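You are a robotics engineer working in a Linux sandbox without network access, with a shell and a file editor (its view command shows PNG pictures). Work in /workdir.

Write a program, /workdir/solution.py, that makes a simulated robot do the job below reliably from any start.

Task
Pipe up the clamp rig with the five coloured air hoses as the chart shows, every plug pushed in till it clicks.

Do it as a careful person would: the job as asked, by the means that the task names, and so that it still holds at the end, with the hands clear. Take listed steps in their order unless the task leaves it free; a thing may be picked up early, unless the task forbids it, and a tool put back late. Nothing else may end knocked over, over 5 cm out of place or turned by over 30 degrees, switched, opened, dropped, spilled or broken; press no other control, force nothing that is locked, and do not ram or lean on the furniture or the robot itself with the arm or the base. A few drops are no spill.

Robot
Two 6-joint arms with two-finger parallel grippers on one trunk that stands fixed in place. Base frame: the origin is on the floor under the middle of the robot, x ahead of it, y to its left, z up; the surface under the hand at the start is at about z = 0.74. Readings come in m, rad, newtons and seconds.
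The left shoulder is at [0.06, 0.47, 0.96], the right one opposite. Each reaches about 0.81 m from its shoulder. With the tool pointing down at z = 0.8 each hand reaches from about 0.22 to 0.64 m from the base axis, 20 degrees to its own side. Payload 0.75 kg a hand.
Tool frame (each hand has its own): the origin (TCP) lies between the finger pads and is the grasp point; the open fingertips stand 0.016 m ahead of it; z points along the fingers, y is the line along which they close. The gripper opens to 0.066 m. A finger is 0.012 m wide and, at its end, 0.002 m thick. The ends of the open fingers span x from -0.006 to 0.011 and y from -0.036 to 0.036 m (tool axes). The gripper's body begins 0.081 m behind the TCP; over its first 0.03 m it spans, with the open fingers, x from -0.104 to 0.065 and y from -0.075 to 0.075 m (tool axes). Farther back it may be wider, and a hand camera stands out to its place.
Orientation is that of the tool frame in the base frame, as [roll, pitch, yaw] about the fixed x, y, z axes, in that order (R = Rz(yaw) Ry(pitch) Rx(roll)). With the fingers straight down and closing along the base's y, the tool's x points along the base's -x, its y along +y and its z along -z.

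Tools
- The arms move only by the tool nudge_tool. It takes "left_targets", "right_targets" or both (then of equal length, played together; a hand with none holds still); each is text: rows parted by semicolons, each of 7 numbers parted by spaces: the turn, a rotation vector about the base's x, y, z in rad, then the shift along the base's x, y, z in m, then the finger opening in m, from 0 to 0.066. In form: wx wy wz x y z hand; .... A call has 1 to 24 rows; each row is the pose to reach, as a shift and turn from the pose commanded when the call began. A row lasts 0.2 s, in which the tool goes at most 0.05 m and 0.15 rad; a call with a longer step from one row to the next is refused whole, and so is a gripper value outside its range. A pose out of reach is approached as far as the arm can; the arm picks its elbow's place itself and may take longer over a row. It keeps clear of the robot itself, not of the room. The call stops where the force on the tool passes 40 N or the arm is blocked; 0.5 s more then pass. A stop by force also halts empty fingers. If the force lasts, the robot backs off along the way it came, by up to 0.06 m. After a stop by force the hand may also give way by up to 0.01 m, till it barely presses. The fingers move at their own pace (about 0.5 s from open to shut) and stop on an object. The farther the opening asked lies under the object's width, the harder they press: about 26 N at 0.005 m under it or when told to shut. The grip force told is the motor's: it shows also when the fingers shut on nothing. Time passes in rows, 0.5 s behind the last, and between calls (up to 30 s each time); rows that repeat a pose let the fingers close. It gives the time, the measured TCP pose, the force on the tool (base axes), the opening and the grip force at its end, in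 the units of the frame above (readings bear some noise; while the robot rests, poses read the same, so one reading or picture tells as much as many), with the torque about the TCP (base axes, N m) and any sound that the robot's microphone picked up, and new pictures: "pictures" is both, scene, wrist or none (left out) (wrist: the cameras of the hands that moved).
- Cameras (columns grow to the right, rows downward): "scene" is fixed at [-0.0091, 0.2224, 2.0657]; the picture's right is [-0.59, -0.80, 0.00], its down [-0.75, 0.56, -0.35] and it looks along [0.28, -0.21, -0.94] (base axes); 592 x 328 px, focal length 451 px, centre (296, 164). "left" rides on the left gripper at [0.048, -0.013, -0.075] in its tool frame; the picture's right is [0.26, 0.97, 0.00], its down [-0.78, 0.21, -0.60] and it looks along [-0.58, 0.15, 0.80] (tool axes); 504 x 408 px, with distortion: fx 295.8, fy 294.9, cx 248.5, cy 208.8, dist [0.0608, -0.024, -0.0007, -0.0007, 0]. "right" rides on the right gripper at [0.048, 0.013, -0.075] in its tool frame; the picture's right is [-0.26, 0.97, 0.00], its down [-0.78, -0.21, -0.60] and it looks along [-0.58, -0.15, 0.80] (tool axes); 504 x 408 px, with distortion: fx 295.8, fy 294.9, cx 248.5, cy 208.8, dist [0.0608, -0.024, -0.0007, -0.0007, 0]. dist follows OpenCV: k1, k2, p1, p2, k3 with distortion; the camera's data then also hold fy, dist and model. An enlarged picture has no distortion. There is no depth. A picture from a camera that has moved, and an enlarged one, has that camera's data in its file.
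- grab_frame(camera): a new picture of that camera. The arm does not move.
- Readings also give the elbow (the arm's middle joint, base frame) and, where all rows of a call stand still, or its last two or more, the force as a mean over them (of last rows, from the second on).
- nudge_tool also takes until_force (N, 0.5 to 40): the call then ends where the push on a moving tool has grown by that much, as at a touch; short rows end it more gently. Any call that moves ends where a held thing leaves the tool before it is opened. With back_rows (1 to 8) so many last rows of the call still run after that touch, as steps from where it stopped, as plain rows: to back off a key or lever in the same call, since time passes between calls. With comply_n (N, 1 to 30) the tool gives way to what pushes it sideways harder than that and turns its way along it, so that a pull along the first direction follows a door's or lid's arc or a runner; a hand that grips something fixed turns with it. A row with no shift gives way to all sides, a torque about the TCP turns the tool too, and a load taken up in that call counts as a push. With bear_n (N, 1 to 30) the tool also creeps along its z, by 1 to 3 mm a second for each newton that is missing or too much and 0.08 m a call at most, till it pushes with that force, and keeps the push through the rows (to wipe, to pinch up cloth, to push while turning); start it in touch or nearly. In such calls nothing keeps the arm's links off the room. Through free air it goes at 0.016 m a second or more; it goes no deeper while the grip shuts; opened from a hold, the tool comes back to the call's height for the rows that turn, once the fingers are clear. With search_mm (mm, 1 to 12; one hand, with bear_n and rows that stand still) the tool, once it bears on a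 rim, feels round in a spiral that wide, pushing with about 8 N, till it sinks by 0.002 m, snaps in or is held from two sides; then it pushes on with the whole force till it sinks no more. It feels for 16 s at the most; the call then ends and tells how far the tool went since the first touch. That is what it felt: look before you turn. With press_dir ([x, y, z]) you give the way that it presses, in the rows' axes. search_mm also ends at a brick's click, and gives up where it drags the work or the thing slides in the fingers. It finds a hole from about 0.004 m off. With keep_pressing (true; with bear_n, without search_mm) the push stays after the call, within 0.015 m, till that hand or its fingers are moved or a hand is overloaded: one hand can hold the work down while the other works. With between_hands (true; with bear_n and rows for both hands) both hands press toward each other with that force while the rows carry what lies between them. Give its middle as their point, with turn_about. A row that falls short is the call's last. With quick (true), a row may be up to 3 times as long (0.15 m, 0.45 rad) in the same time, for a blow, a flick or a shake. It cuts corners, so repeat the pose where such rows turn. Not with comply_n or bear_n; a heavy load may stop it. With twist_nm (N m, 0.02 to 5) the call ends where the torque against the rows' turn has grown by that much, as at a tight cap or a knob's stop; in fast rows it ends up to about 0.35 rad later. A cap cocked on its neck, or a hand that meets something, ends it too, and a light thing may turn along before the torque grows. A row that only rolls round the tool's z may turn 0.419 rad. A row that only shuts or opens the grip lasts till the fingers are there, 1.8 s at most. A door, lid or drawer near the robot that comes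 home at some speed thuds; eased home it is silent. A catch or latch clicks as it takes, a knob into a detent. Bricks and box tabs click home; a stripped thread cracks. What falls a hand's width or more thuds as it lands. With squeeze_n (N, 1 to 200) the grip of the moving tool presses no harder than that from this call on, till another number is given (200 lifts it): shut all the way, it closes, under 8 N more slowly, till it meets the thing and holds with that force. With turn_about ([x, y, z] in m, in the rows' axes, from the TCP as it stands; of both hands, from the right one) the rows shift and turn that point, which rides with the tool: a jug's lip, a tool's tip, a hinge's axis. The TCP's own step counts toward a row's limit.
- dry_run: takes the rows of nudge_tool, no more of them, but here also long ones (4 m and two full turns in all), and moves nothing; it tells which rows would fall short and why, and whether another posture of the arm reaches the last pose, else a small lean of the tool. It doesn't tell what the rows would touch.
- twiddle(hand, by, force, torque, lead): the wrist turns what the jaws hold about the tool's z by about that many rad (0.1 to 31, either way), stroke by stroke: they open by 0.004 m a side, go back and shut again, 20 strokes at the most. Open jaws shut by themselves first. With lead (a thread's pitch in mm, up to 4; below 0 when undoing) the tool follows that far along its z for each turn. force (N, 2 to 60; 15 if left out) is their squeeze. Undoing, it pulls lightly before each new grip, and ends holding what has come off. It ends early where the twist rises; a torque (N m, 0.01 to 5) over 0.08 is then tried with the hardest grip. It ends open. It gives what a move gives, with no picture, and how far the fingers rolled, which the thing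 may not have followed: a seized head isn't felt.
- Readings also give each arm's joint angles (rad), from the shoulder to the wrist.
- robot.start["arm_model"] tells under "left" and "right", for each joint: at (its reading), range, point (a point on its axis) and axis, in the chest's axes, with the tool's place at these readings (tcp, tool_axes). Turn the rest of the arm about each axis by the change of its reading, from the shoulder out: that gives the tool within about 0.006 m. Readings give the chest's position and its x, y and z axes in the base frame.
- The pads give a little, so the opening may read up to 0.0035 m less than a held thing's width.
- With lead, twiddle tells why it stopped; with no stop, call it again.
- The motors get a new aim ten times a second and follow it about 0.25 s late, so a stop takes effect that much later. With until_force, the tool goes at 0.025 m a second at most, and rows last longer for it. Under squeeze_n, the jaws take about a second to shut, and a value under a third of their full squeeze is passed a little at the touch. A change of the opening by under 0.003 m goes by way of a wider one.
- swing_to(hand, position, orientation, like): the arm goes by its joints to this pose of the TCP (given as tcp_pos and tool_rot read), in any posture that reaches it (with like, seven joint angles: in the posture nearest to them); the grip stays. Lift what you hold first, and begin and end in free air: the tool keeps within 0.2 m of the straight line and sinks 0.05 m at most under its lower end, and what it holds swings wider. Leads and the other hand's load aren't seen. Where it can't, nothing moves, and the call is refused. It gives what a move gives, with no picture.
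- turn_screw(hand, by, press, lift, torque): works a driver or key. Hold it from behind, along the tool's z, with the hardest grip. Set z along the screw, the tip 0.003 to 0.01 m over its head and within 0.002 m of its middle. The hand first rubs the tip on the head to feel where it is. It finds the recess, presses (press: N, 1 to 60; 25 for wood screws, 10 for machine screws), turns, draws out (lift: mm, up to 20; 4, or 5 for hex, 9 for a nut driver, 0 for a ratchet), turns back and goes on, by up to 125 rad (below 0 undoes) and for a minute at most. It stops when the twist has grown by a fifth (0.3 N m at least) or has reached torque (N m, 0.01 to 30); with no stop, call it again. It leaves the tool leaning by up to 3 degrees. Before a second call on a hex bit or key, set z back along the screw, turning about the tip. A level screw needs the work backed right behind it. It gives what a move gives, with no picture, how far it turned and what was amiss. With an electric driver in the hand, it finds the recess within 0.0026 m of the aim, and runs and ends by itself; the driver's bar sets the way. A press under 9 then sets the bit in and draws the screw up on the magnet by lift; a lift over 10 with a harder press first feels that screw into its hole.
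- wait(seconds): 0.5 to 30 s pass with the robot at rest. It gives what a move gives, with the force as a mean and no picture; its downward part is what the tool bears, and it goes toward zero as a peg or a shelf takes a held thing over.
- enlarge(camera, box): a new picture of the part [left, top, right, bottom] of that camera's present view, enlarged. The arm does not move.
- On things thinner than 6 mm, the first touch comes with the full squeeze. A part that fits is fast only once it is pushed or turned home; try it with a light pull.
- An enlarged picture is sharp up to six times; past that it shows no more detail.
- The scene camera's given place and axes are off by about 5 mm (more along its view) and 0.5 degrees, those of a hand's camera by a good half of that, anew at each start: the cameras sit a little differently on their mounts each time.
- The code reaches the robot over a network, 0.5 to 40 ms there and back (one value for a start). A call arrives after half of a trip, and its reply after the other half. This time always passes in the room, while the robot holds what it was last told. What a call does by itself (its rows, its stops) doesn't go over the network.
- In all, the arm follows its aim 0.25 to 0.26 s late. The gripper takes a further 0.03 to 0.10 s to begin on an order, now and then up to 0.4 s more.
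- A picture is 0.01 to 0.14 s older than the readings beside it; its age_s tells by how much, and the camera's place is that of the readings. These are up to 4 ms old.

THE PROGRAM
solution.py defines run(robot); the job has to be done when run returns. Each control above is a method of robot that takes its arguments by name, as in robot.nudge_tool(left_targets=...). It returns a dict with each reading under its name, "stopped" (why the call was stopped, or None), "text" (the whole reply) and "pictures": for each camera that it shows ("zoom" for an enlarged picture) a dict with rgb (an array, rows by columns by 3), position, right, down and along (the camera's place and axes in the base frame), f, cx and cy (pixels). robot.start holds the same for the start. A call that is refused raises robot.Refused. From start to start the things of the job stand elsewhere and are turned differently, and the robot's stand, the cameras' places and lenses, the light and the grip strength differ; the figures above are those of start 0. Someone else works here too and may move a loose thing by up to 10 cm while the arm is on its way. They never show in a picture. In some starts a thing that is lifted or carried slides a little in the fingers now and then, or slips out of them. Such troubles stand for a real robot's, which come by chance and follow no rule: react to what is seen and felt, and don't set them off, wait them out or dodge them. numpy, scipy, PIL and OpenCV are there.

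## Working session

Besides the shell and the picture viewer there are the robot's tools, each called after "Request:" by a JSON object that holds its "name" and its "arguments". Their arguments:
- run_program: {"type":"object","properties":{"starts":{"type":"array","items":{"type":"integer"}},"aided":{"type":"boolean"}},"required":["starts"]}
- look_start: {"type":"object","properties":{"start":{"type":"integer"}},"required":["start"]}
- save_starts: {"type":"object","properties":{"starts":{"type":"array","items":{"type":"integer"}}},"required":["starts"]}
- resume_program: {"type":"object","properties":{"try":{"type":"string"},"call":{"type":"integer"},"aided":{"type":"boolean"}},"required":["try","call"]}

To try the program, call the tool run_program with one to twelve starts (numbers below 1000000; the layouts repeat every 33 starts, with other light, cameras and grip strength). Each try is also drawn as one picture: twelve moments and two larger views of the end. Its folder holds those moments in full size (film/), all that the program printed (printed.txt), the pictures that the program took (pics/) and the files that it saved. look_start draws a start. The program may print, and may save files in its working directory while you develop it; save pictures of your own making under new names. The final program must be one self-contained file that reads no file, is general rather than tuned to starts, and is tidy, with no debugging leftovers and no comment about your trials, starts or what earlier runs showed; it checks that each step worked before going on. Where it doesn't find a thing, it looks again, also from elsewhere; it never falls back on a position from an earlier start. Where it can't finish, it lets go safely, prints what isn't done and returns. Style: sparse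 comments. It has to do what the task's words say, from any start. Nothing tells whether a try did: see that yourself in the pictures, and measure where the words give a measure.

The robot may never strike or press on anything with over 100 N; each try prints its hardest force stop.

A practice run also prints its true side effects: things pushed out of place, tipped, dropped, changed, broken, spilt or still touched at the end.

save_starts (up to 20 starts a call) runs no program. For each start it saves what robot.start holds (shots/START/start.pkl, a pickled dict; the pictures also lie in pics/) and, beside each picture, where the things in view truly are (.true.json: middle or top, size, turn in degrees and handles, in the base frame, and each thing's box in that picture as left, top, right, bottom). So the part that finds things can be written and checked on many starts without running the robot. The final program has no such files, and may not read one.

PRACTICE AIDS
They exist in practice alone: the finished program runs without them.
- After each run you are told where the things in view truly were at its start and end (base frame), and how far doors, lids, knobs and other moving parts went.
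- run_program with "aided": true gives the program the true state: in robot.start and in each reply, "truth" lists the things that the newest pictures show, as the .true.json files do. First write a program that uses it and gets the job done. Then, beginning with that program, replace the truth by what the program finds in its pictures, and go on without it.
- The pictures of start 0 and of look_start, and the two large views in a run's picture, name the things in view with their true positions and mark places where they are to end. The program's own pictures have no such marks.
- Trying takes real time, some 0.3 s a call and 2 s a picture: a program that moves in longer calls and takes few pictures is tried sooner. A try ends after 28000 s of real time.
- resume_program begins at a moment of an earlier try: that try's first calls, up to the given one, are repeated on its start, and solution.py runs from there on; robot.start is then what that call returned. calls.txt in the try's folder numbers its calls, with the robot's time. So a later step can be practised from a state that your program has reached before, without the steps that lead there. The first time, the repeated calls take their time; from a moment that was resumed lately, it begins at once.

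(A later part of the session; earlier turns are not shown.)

View /workdir/dev/check037.png

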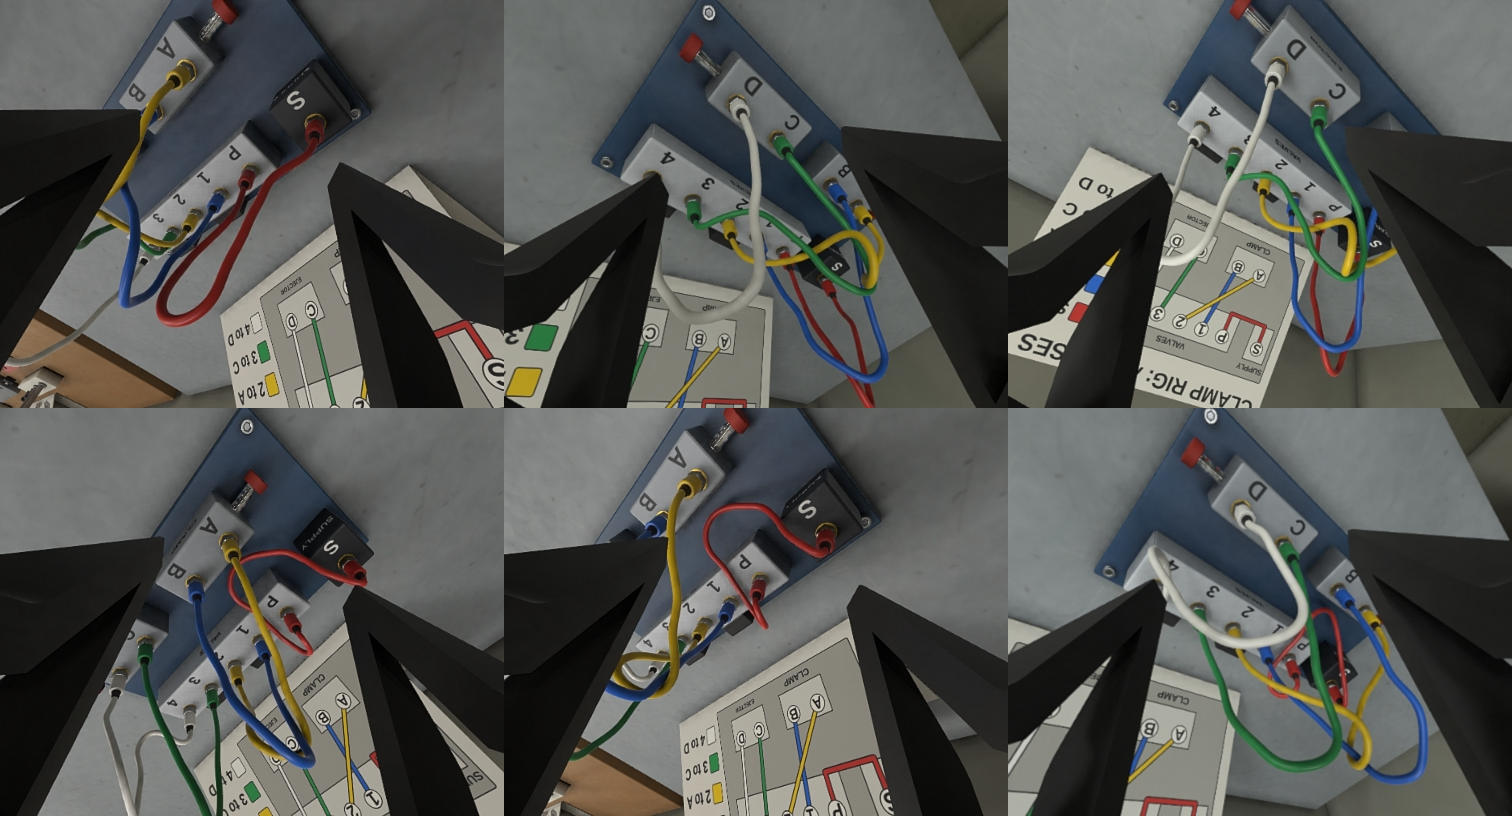

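Request:
{"name": "run_program", "arguments": {"starts": [341,342,343,344,345,346,347,348,349,350,351], "aided": false}}

```text
start 341: the program ran to its end; ended at 1212 s after 778 calls; force stops 0; side effects: none; picture: runs/038_start341/film.png
truly, at the start (base frame, m): red air hose middle [0.419, -0.26, 0.744]; red hose plug middle [0.308, -0.271, 0.747], turned 175.0 degrees; red hose plug middle [0.312, -0.229, 0.747], turned 175.0 degrees; blue air hose middle [0.591, 0.259, 0.744]; blue hose plug middle [0.48, 0.245, 0.747], turned 175.0 degrees; blue hose plug middle [0.483, 0.287, 0.747], turned 177.0 degrees; yellow air hose middle [0.526, -0.389, 0.744]; yellow hose plug middle [0.417, -0.417, 0.747], turned -177.0 degrees; yellow hose plug middle [0.415, -0.375, 0.747], turned -176.0 degrees; green air hose middle [0.425, 0.141, 0.744]; green hose plug middle [0.316, 0.114, 0.748], turned 161.0 degrees; green hose plug middle [0.333, 0.152, 0.747], turned 154.0 degrees; white air hose middle [0.296, -0.103, 0.744]; white hose plug middle [0.32, 0.006, 0.747], turned 65.0 degrees; white hose plug middle [0.358, -0.01, 0.747], turned 67.0 degrees
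truly, at the end (base frame, m): red air hose middle [0.566, 0.047, 0.914]; red hose plug middle [0.568, 0.095, 0.81], turned 130.0 degrees; red hose plug middle [0.568, 0.011, 0.8], turned -121.0 degrees; blue air hose middle [0.513, -0.013, 0.907]; blue hose plug middle [0.568, -0.037, 0.8], turned 100.0 degrees; blue hose plug middle [0.46, -0.017, 0.8], turned 6.0 degrees; yellow air hose middle [0.524, -0.018, 0.893]; yellow hose plug middle [0.461, 0.037, 0.801], turned 72.0 degrees; yellow hose plug middle [0.568, -0.085, 0.8], turned 62.0 degrees; green air hose middle [0.507, -0.077, 0.884]; green hose plug middle [0.568, -0.133, 0.8], turned 66.0 degrees; green hose plug middle [0.46, -0.108, 0.8], turned -15.0 degrees; white air hose middle [0.513, -0.173, 0.899]; white hose plug middle [0.46, -0.162, 0.8], turned 93.0 degrees; white hose plug middle [0.568, -0.181, 0.8], turned 86.0 degrees
red hose: a move was stopped: stopped in row 8 (right hand): the held thing left the tool; the commanded pose is now the measured one
red hose: the plug in the right hand can't be brought to its port
red hose: the plug in the right hand can't be brought to its port
blue hose: port B is hidden
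white hose: a move was stopped: stopped in row 3 (right hand): the held thing left the tool; the commanded pose is now the measured one
white hose: the plug in the right hand hangs by its hose and has to be set down
white hose: no loose white plug was found that can be gripped
All five hoses have clicked in at both ends.

start 342: the program ran to its end; ended at 718 s after 508 calls; force stops 0; side effects: none; picture: runs/038_start342/film.png
truly, at the start (base frame, m): red air hose middle [0.545, -0.278, 0.744]; red hose plug middle [0.442, -0.321, 0.747], turned -168.0 degrees; red hose plug middle [0.433, -0.28, 0.747], turned -167.0 degrees; blue air hose middle [0.512, 0.314, 0.744]; blue hose plug middle [0.404, 0.342, 0.747], turned 154.0 degrees; blue hose plug middle [0.422, 0.38, 0.747], turned 155.0 degrees; yellow air hose middle [0.448, -0.52, 0.744]; yellow hose plug middle [0.342, -0.483, 0.747], turned 150.0 degrees; yellow hose plug middle [0.364, -0.447, 0.747], turned 151.0 degrees; green air hose middle [0.485, 0.19, 0.744]; green hose plug middle [0.373, 0.19, 0.747], turned 168.0 degrees; green hose plug middle [0.381, 0.232, 0.747], turned 169.0 degrees; white air hose middle [0.282, -0.193, 0.744]; white hose plug middle [0.315, -0.086, 0.747], turned 84.0 degrees
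truly, at the end (base frame, m): red air hose middle [0.525, 0.053, 0.914]; red hose plug middle [0.518, 0.012, 0.8], turned 65.0 degrees; red hose plug middle [0.518, 0.096, 0.81], turned -43.0 degrees; blue air hose middle [0.463, -0.032, 0.908]; blue hose plug middle [0.41, -0.016, 0.801], turned -78.0 degrees; blue hose plug middle [0.518, -0.037, 0.8], turned -126.0 degrees; yellow air hose middle [0.481, -0.015, 0.898]; yellow hose plug middle [0.518, -0.085, 0.8], turned 62.0 degrees; yellow hose plug middle [0.41, 0.037, 0.8], turned -102.0 degrees; green air hose middle [0.47, -0.11, 0.907]; green hose plug middle [0.518, -0.133, 0.8], turned 84.0 degrees; green hose plug middle [0.41, -0.107, 0.8], turned -16.0 degrees; white air hose middle [0.469, -0.168, 0.907]; white hose plug middle [0.518, -0.181, 0.8], turned 67.0 degrees; white hose plug middle [0.41, -0.162, 0.8], turned 126.0 degrees
All five hoses have clicked in at both ends.

start 343: the program ran to its end; ended at 941 s after 686 calls; force stops 0; side effects: none; picture: runs/038_start343/film.png
truly, at the start (base frame, m): red air hose middle [0.373, -0.26, 0.744]; red hose plug middle [0.263, -0.245, 0.747], turned 164.0 degrees; red hose plug middle [0.275, -0.205, 0.747], turned 164.0 degrees; blue air hose middle [0.542, 0.382, 0.744]; blue hose plug middle [0.437, 0.344, 0.747], turned -171.0 degrees; blue hose plug middle [0.43, 0.385, 0.747], turned -170.0 degrees; yellow air hose middle [0.449, -0.369, 0.744]; yellow hose plug middle [0.361, -0.439, 0.747], turned -152.0 degrees; yellow hose plug middle [0.342, -0.402, 0.747], turned -152.0 degrees; green air hose middle [0.377, 0.187, 0.744]; green hose plug middle [0.271, 0.152, 0.747], turned -174.0 degrees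; green hose plug middle [0.266, 0.193, 0.747], turned -172.0 degrees; white air hose middle [0.255, -0.042, 0.744]; white hose plug middle [0.272, 0.069, 0.747], turned 69.0 degrees; white hose plug middle [0.312, 0.055, 0.747], turned 71.0 degrees
truly, at the end (base frame, m): red air hose middle [0.522, 0.048, 0.915]; red hose plug middle [0.518, 0.011, 0.8], turned 27.0 degrees; red hose plug middle [0.518, 0.096, 0.812], turned -21.0 degrees; blue air hose middle [0.478, -0.003, 0.898]; blue hose plug middle [0.518, -0.037, 0.8], turned 96.0 degrees; blue hose plug middle [0.41, -0.016, 0.8], turned -65.0 degrees; yellow air hose middle [0.46, -0.024, 0.894]; yellow hose plug middle [0.41, 0.037, 0.8], turned 61.0 degrees; yellow hose plug middle [0.518, -0.084, 0.8], turned 66.0 degrees; green air hose middle [0.47, -0.111, 0.907]; green hose plug middle [0.518, -0.133, 0.8], turned 91.0 degrees; green hose plug middle [0.41, -0.107, 0.801], turned -15.0 degrees; white air hose middle [0.463, -0.168, 0.908]; white hose plug middle [0.518, -0.181, 0.8], turned 89.0 degrees; white hose plug middle [0.41, -0.162, 0.8], turned 108.0 degrees
red hose: the plug in the left hand didn't click into port S
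All five hoses have clicked in at both ends.

start 344: the program ran to its end; ended at 784 s after 564 calls; force stops 0; side effects: none; picture: runs/038_start344/film.png
truly, at the start (base frame, m): red air hose middle [0.493, -0.303, 0.744]; red hose plug middle [0.382, -0.312, 0.747], turned 173.0 degrees; red hose plug middle [0.387, -0.27, 0.747], turned 174.0 degrees; blue air hose middle [0.394, 0.328, 0.744]; blue hose plug middle [0.289, 0.29, 0.747], turned -172.0 degrees; blue hose plug middle [0.282, 0.332, 0.747], turned -170.0 degrees; yellow air hose middle [0.403, -0.402, 0.744]; yellow hose plug middle [0.292, -0.384, 0.747], turned 160.0 degrees; yellow hose plug middle [0.307, -0.345, 0.747], turned 161.0 degrees; green air hose middle [0.504, 0.232, 0.744]; green hose plug middle [0.396, 0.202, 0.747], turned -177.0 degrees; green hose plug middle [0.392, 0.244, 0.747], turned -175.0 degrees; white air hose middle [0.283, -0.037, 0.744]; white hose plug middle [0.283, 0.075, 0.747], turned 78.0 degrees; white hose plug middle [0.324, 0.067, 0.747], turned 80.0 degrees; hose chart middle [0.779, -0.033, 0.873], turned -82.0 degrees
truly, at the end (base frame, m): red air hose middle [0.525, 0.053, 0.914]; red hose plug middle [0.518, 0.012, 0.801], turned 69.0 degrees; red hose plug middle [0.518, 0.095, 0.81], turned -34.0 degrees; blue air hose middle [0.475, -0.008, 0.902]; blue hose plug middle [0.518, -0.037, 0.8], turned 91.0 degrees; blue hose plug middle [0.41, -0.017, 0.801], turned -71.0 degrees; yellow air hose middle [0.474, -0.021, 0.901]; yellow hose plug middle [0.518, -0.085, 0.8], turned 60.0 degrees; yellow hose plug middle [0.41, 0.037, 0.8], turned -103.0 degrees; green air hose middle [0.47, -0.111, 0.907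]; green hose plug middle [0.518, -0.133, 0.8], turned 85.0 degrees; green hose plug middle [0.41, -0.108, 0.8], turned -11.0 degrees; white air hose middle [0.466, -0.159, 0.908]; white hose plug middle [0.518, -0.181, 0.8], turned 74.0 degrees; white hose plug middle [0.411, -0.162, 0.8], turned 82.0 degrees
green hose: the plug in the left hand didn't click into port C
All five hoses have clicked in at both ends.

start 345: the program ran to its end; ended at 678 s after 480 calls; force stops 0; side effects: none; picture: runs/038_start345/film.png
truly, at the start (base frame, m): red air hose middle [0.378, -0.298, 0.744]; red hose plug middle [0.276, -0.342, 0.747], turned -167.0 degrees; red hose plug middle [0.267, -0.301, 0.747], turned -167.0 degrees; blue air hose middle [0.512, 0.275, 0.744]; blue hose plug middle [0.4, 0.264, 0.747], turned 174.0 degrees; blue hose plug middle [0.404, 0.306, 0.747], turned 176.0 degrees; yellow air hose middle [0.428, -0.464, 0.744]; yellow hose plug middle [0.323, -0.422, 0.747], turned 147.0 degrees; yellow hose plug middle [0.346, -0.387, 0.747], turned 148.0 degrees; green air hose middle [0.385, 0.165, 0.744]; green hose plug middle [0.274, 0.192, 0.747], turned 145.0 degrees; green hose plug middle [0.299, 0.226, 0.747], turned 144.0 degrees; white air hose middle [0.317, -0.069, 0.744]; white hose plug middle [0.284, 0.038, 0.747], turned 95.0 degrees; white hose plug middle [0.325, 0.042, 0.747], turned 97.0 degrees
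truly, at the end (base frame, m): red air hose middle [0.521, 0.046, 0.914]; red hose plug middle [0.518, 0.011, 0.8], turned 23.0 degrees; red hose plug middle [0.518, 0.095, 0.81], turned -92.0 degrees; blue air hose middle [0.475, -0.009, 0.902]; blue hose plug middle [0.518, -0.037, 0.8], turned 88.0 degrees; blue hose plug middle [0.41, -0.017, 0.8], turned -76.0 degrees; yellow air hose middle [0.473, -0.02, 0.901]; yellow hose plug middle [0.518, -0.085, 0.8], turned 65.0 degrees; yellow hose plug middle [0.41, 0.037, 0.8], turned -105.0 degrees; green air hose middle [0.461, -0.103, 0.905]; green hose plug middle [0.518, -0.133, 0.8], turned 81.0 degrees; green hose plug middle [0.41, -0.107, 0.801], turned -7.0 degrees; white air hose middle [0.465, -0.168, 0.908]; white hose plug middle [0.518, -0.181, 0.8], turned 57.0 degrees; white hose plug middle [0.41, -0.162, 0.8], turned 74.0 degrees
All five hoses have clicked in at both ends.

start 346: the program ran to its end; ended at 841 s after 580 calls; force stops 0; side effects: none; picture: runs/038_start346/film.png
truly, at the start (base frame, m): red air hose middle [0.437, -0.32, 0.744]; red hose plug middle [0.327, -0.295, 0.747], turned 158.0 degrees; red hose plug middle [0.345, -0.258, 0.747], turned 157.0 degrees; blue air hose middle [0.509, 0.322, 0.744]; blue hose plug middle [0.401, 0.306, 0.747], turned 177.0 degrees; blue hose plug middle [0.399, 0.327, 0.747], turned -173.0 degrees; yellow air hose middle [0.479, -0.361, 0.75]; yellow hose plug middle [0.426, -0.453, 0.749], turned 76.0 degrees; yellow hose plug middle [0.404, -0.441, 0.748], turned -139.0 degrees; green air hose middle [0.426, 0.242, 0.744]; green hose plug middle [0.323, 0.192, 0.747], turned -164.0 degrees; green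 hose plug middle [0.316, 0.233, 0.747], turned -161.0 degrees; white air hose middle [0.342, -0.094, 0.744]; white hose plug middle [0.334, 0.018, 0.747], turned 82.0 degrees; white hose plug middle [0.375, 0.013, 0.747], turned 84.0 degrees
truly, at the end (base frame, m): red air hose middle [0.573, 0.047, 0.914]; red hose plug middle [0.568, 0.011, 0.8], turned 29.0 degrees; red hose plug middle [0.568, 0.095, 0.81], turned -72.0 degrees; blue air hose middle [0.526, -0.011, 0.902]; blue hose plug middle [0.568, -0.037, 0.8], turned 77.0 degrees; blue hose plug middle [0.46, -0.017, 0.8], turned -72.0 degrees; yellow air hose middle [0.521, -0.02, 0.901]; yellow hose plug middle [0.46, 0.037, 0.8], turned 81.0 degrees; yellow hose plug middle [0.568, -0.085, 0.8], turned -148.0 degrees; green air hose middle [0.513, -0.147, 0.9]; green hose plug middle [0.46, -0.108, 0.8], turned -27.0 degrees; green hose plug middle [0.568, -0.133, 0.8], turned -81.0 degrees; white air hose middle [0.516, -0.167, 0.908]; white hose plug middle [0.568, -0.181, 0.8], turned 65.0 degrees; white hose plug middle [0.46, -0.162, 0.8], turned 67.0 degrees
green hose: the plug in the left hand is not held
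green hose: a move was stopped: stopped in row 1 (left hand): the held thing left the tool; the commanded pose is now the measured one
All five hoses have clicked in at both ends.

start 347: the program ran to its end; ended at 853 s after 620 calls; force stops 0; side effects: none; picture: runs/038_start347/film.png
truly, at the start (base frame, m): red air hose middle [0.379, -0.349, 0.744]; red hose plug middle [0.268, -0.333, 0.747], turned 161.0 degrees; red hose plug middle [0.282, -0.293, 0.747], turned 161.0 degrees; blue air hose middle [0.537, 0.349, 0.744]; blue hose plug middle [0.44, 0.294, 0.747], turned -162.0 degrees; blue hose plug middle [0.426, 0.334, 0.747], turned -161.0 degrees; yellow air hose middle [0.444, -0.417, 0.744]; yellow hose plug middle [0.347, -0.474, 0.747], turned -161.0 degrees; yellow hose plug middle [0.333, -0.434, 0.747], turned -160.0 degrees; green air hose middle [0.39, 0.221, 0.744]; green hose plug middle [0.296, 0.162, 0.747], turned -160.0 degrees; green hose plug middle [0.28, 0.201, 0.747], turned -158.0 degrees; white air hose middle [0.266, -0.081, 0.744]; white hose plug middle [0.284, 0.029, 0.747], turned 69.0 degrees; white hose plug middle [0.324, 0.015, 0.747], turned 70.0 degrees
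truly, at the end (base frame, m): red air hose middle [0.523, 0.045, 0.914]; red hose plug middle [0.518, 0.011, 0.8], turned 22.0 degrees; red hose plug middle [0.518, 0.095, 0.811], turned -88.0 degrees; blue air hose middle [0.473, -0.021, 0.903]; blue hose plug middle [0.518, -0.037, 0.8], turned 28.0 degrees; blue hose plug middle [0.41, -0.017, 0.8], turned -67.0 degrees; yellow air hose middle [0.46, -0.023, 0.896]; yellow hose plug middle [0.411, 0.037, 0.8], turned 105.0 degrees; yellow hose plug middle [0.517, -0.085, 0.8], turned 67.0 degrees; green air hose middle [0.469, -0.111, 0.907]; green hose plug middle [0.518, -0.133, 0.8], turned 84.0 degrees; green hose plug middle [0.41, -0.107, 0.801], turned -14.0 degrees; white air hose middle [0.462, -0.174, 0.908]; white hose plug middle [0.517, -0.181, 0.8], turned 98.0 degrees; white hose plug middle [0.41, -0.162, 0.8], turned 131.0 degrees
red hose: a move was stopped: stopped in row 9 (right hand): the held thing left the tool; the commanded pose is now the measured one
All five hoses have clicked in at both ends.

start 348: the program ran to its end; ended at 763 s after 544 calls; force stops 0; side effects: none; picture: runs/038_start348/film.png
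truly, at the start (base frame, m): red air hose middle [0.535, -0.324, 0.744]; red hose plug middle [0.424, -0.317, 0.747], turned 166.0 degrees; red hose plug middle [0.434, -0.277, 0.747], turned 166.0 degrees; blue air hose middle [0.401, 0.287, 0.744]; blue hose plug middle [0.289, 0.278, 0.747], turned 173.0 degrees; blue hose plug middle [0.294, 0.32, 0.747], turned 175.0 degrees; yellow air hose middle [0.399, -0.45, 0.744]; yellow hose plug middle [0.287, -0.447, 0.747], turned 168.0 degrees; yellow hose plug middle [0.296, -0.406, 0.747], turned 169.0 degrees; green air hose middle [0.464, 0.166, 0.744]; green hose plug middle [0.352, 0.188, 0.747], turned 151.0 degrees; green hose plug middle [0.372, 0.225, 0.747], turned 151.0 degrees; white air hose middle [0.318, -0.017, 0.744]; white hose plug middle [0.282, 0.089, 0.747], turned 96.0 degrees; white hose plug middle [0.324, 0.095, 0.747], turned 98.0 degrees
truly, at the end (base frame, m): red air hose middle [0.522, 0.047, 0.914]; red hose plug middle [0.518, 0.011, 0.8], turned 67.0 degrees; red hose plug middle [0.518, 0.095, 0.81], turned -91.0 degrees; blue air hose middle [0.474, -0.013, 0.903]; blue hose plug middle [0.518, -0.037, 0.8], turned 91.0 degrees; blue hose plug middle [0.41, -0.017, 0.8], turned -81.0 degrees; yellow air hose middle [0.459, -0.022, 0.896]; yellow hose plug middle [0.41, 0.037, 0.8], turned 109.0 degrees; yellow hose plug middle [0.518, -0.085, 0.8], turned 65.0 degrees; green air hose middle [0.465, -0.104, 0.906]; green hose plug middle [0.518, -0.133, 0.8], turned 95.0 degrees; white air hose middle [0.465, -0.168, 0.908]; white hose plug middle [0.518, -0.181, 0.8], turned 62.0 degrees; white hose plug middle [0.41, -0.162, 0.8], turned 75.0 degrees
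All five hoses have clicked in at both ends.

start 349: the program ran to its end; ended at 699 s after 487 calls; force stops 0; side effects: none; picture: runs/038_start349/film.png
truly, at the start (base frame, m): red air hose middle [0.404, -0.311, 0.744]; red hose plug middle [0.297, -0.278, 0.747], turned 152.0 degrees; red hose plug middle [0.317, -0.241, 0.747], turned 152.0 degrees; blue air hose middle [0.529, 0.295, 0.744]; blue hose plug middle [0.42, 0.276, 0.747], turned 179.0 degrees; blue hose plug middle [0.418, 0.302, 0.747], turned -174.0 degrees; yellow air hose middle [0.456, -0.4, 0.744]; yellow hose plug middle [0.354, -0.446, 0.747], turned -167.0 degrees; yellow hose plug middle [0.344, -0.405, 0.747], turned -166.0 degrees; green air hose middle [0.446, 0.215, 0.744]; green hose plug middle [0.344, 0.167, 0.747], turned -167.0 degrees; green hose plug middle [0.334, 0.208, 0.747], turned -165.0 degrees; white air hose middle [0.321, -0.056, 0.744]; white hose plug middle [0.276, 0.044, 0.747], turned 108.0 degrees; white hose plug middle [0.316, 0.057, 0.747], turned 108.0 degrees; hose chart middle [0.727, 0.014, 0.873], turned -86.0 degrees
truly, at the end (base frame, m): red air hose middle [0.529, 0.048, 0.914]; red hose plug middle [0.518, 0.011, 0.801], turned 23.0 degrees; red hose plug middle [0.518, 0.095, 0.81], turned -23.0 degrees; blue air hose middle [0.476, -0.012, 0.902]; blue hose plug middle [0.518, -0.037, 0.8], turned 96.0 degrees; blue hose plug middle [0.41, -0.017, 0.8], turned -73.0 degrees; yellow air hose middle [0.457, -0.026, 0.895]; yellow hose plug middle [0.41, 0.037, 0.8], turned 80.0 degrees; yellow hose plug middle [0.518, -0.085, 0.8], turned 65.0 degrees; green air hose middle [0.47, -0.113, 0.907];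 green hose plug middle [0.518, -0.133, 0.801], turned 85.0 degrees; white air hose middle [0.468, -0.167, 0.908]; white hose plug middle [0.517, -0.181, 0.8], turned 63.0 degrees; white hose plug middle [0.41, -0.162, 0.8], turned 80.0 degrees
All five hoses have clicked in at both ends.

start 350: the program ran to its end; ended at 656 s after 454 calls; force stops 0; side effects: none; picture: runs/038_start350/film.png
truly, at the start (base frame, m): red air hose middle [0.394, -0.182, 0.744]; red hose plug middle [0.288, -0.215, 0.747], turned -174.0 degrees; red hose plug middle [0.283, -0.173, 0.747], turned -173.0 degrees; blue air hose middle [0.457, 0.382, 0.747]; blue hose plug middle [0.352, 0.42, 0.749], turned 37.0 degrees; blue hose plug middle [0.372, 0.456, 0.748], turned 66.0 degrees; yellow air hose middle [0.468, -0.351, 0.744]; yellow hose plug middle [0.357, -0.335, 0.747], turned 161.0 degrees; yellow hose plug middle [0.37, -0.295, 0.747], turned 162.0 degrees; green air hose middle [0.435, 0.37, 0.748]; green hose plug middle [0.34, 0.307, 0.748], turned 23.0 degrees; green hose plug middle [0.326, 0.353, 0.748], turned 129.0 degrees; white air hose middle [0.228, 0.071, 0.743]; white hose plug middle [0.266, 0.177, 0.747], turned 21.0 degrees; white hose plug middle [0.302, 0.156, 0.747], turned 59.0 degrees
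truly, at the end (base frame, m): red air hose middle [0.526, 0.148, 0.914]; red hose plug middle [0.518, 0.111, 0.8], turned 46.0 degrees; red hose plug middle [0.518, 0.195, 0.81], turned -35.0 degrees; blue air hose middle [0.463, 0.062, 0.907]; blue hose plug middle [0.41, 0.083, 0.8], turned -61.0 degrees; blue hose plug middle [0.518, 0.063, 0.8], turned -109.0 degrees; yellow air hose middle [0.48, 0.085, 0.899]; yellow hose plug middle [0.518, 0.015, 0.8], turned 71.0 degrees; yellow hose plug middle [0.41, 0.137, 0.8], turned -92.0 degrees; green air hose middle [0.462, -0.028, 0.908]; green hose plug middle [0.518, -0.033, 0.8], turned -72.0 degrees; white air hose middle [0.468, -0.062, 0.908]; white hose plug middle [0.518, -0.081, 0.8], turned 95.0 degrees; white hose plug middle [0.41, -0.061, 0.8], turned 9.0 degrees
All five hoses have clicked in at both ends.

start 351: the program ran to its end; ended at 933 s after 608 calls; force stops 2, the hardest at 46 N; side effects: none; picture: runs/038_start351/film.png
truly, at the start (base frame, m): red air hose middle [0.467, -0.245, 0.744]; red hose plug middle [0.381, -0.256, 0.747], turned -154.0 degrees; red hose plug middle [0.363, -0.218, 0.747], turned -143.0 degrees; blue air hose middle [0.502, 0.332, 0.744]; blue hose plug middle [0.401, 0.284, 0.747], turned -166.0 degrees; blue hose plug middle [0.39, 0.324, 0.747], turned -165.0 degrees; yellow air hose middle [0.45, -0.403, 0.744]; yellow hose plug middle [0.338, -0.414, 0.747], turned 175.0 degrees; yellow hose plug middle [0.342, -0.372, 0.747], turned 176.0 degrees; green air hose middle [0.517, 0.168, 0.744]; green hose plug middle [0.405, 0.186, 0.747], turned 155.0 degrees; green hose plug middle [0.423, 0.224, 0.747], turned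 155.0 degrees; white air hose middle [0.328, -0.013, 0.744]; white hose plug middle [0.326, 0.099, 0.747], turned 79.0 degrees; white hose plug middle [0.367, 0.092, 0.747], turned 81.0 degrees
truly, at the end (base frame, m): red air hose middle [0.524, 0.045, 0.821]; red hose plug middle [0.568, 0.095, 0.81], turned 39.0 degrees; red hose plug middle [0.568, 0.011, 0.8], turned -108.0 degrees; blue air hose middle [0.522, -0.016, 0.904]; blue hose plug middle [0.568, -0.037, 0.8], turned 80.0 degrees; blue hose plug middle [0.46, -0.016, 0.8], turned -78.0 degrees; yellow air hose middle [0.531, -0.015, 0.898]; yellow hose plug middle [0.568, -0.085, 0.8], turned 62.0 degrees; yellow hose plug middle [0.46, 0.037, 0.8], turned -99.0 degrees; green air hose middle [0.515, -0.106, 0.907]; green hose plug middle [0.568, -0.133, 0.8], turned 98.0 degrees; white air hose middle [0.516, -0.166, 0.908]; white hose plug middle [0.568, -0.181, 0.8], turned 66.0 degrees; white hose plug middle [0.461, -0.162, 0.8], turned 90.0 degrees
red hose: a move was stopped: stopped in row 6 (right hand): the force on the tool passed its limit at 46 N (the readings are from after the stop); the commanded pose is now the measured one
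red hose: a move was stopped: stopped in row 4 (right hand): the force on the tool passed its limit at 40 N (the readings are from after the stop); the commanded pose is now the measured one
red hose: it has come out of port P
red hose: the plug in the right hand is not held
red hose: the red plug is no longer where it was
All five hoses have clicked in at both ends.
```

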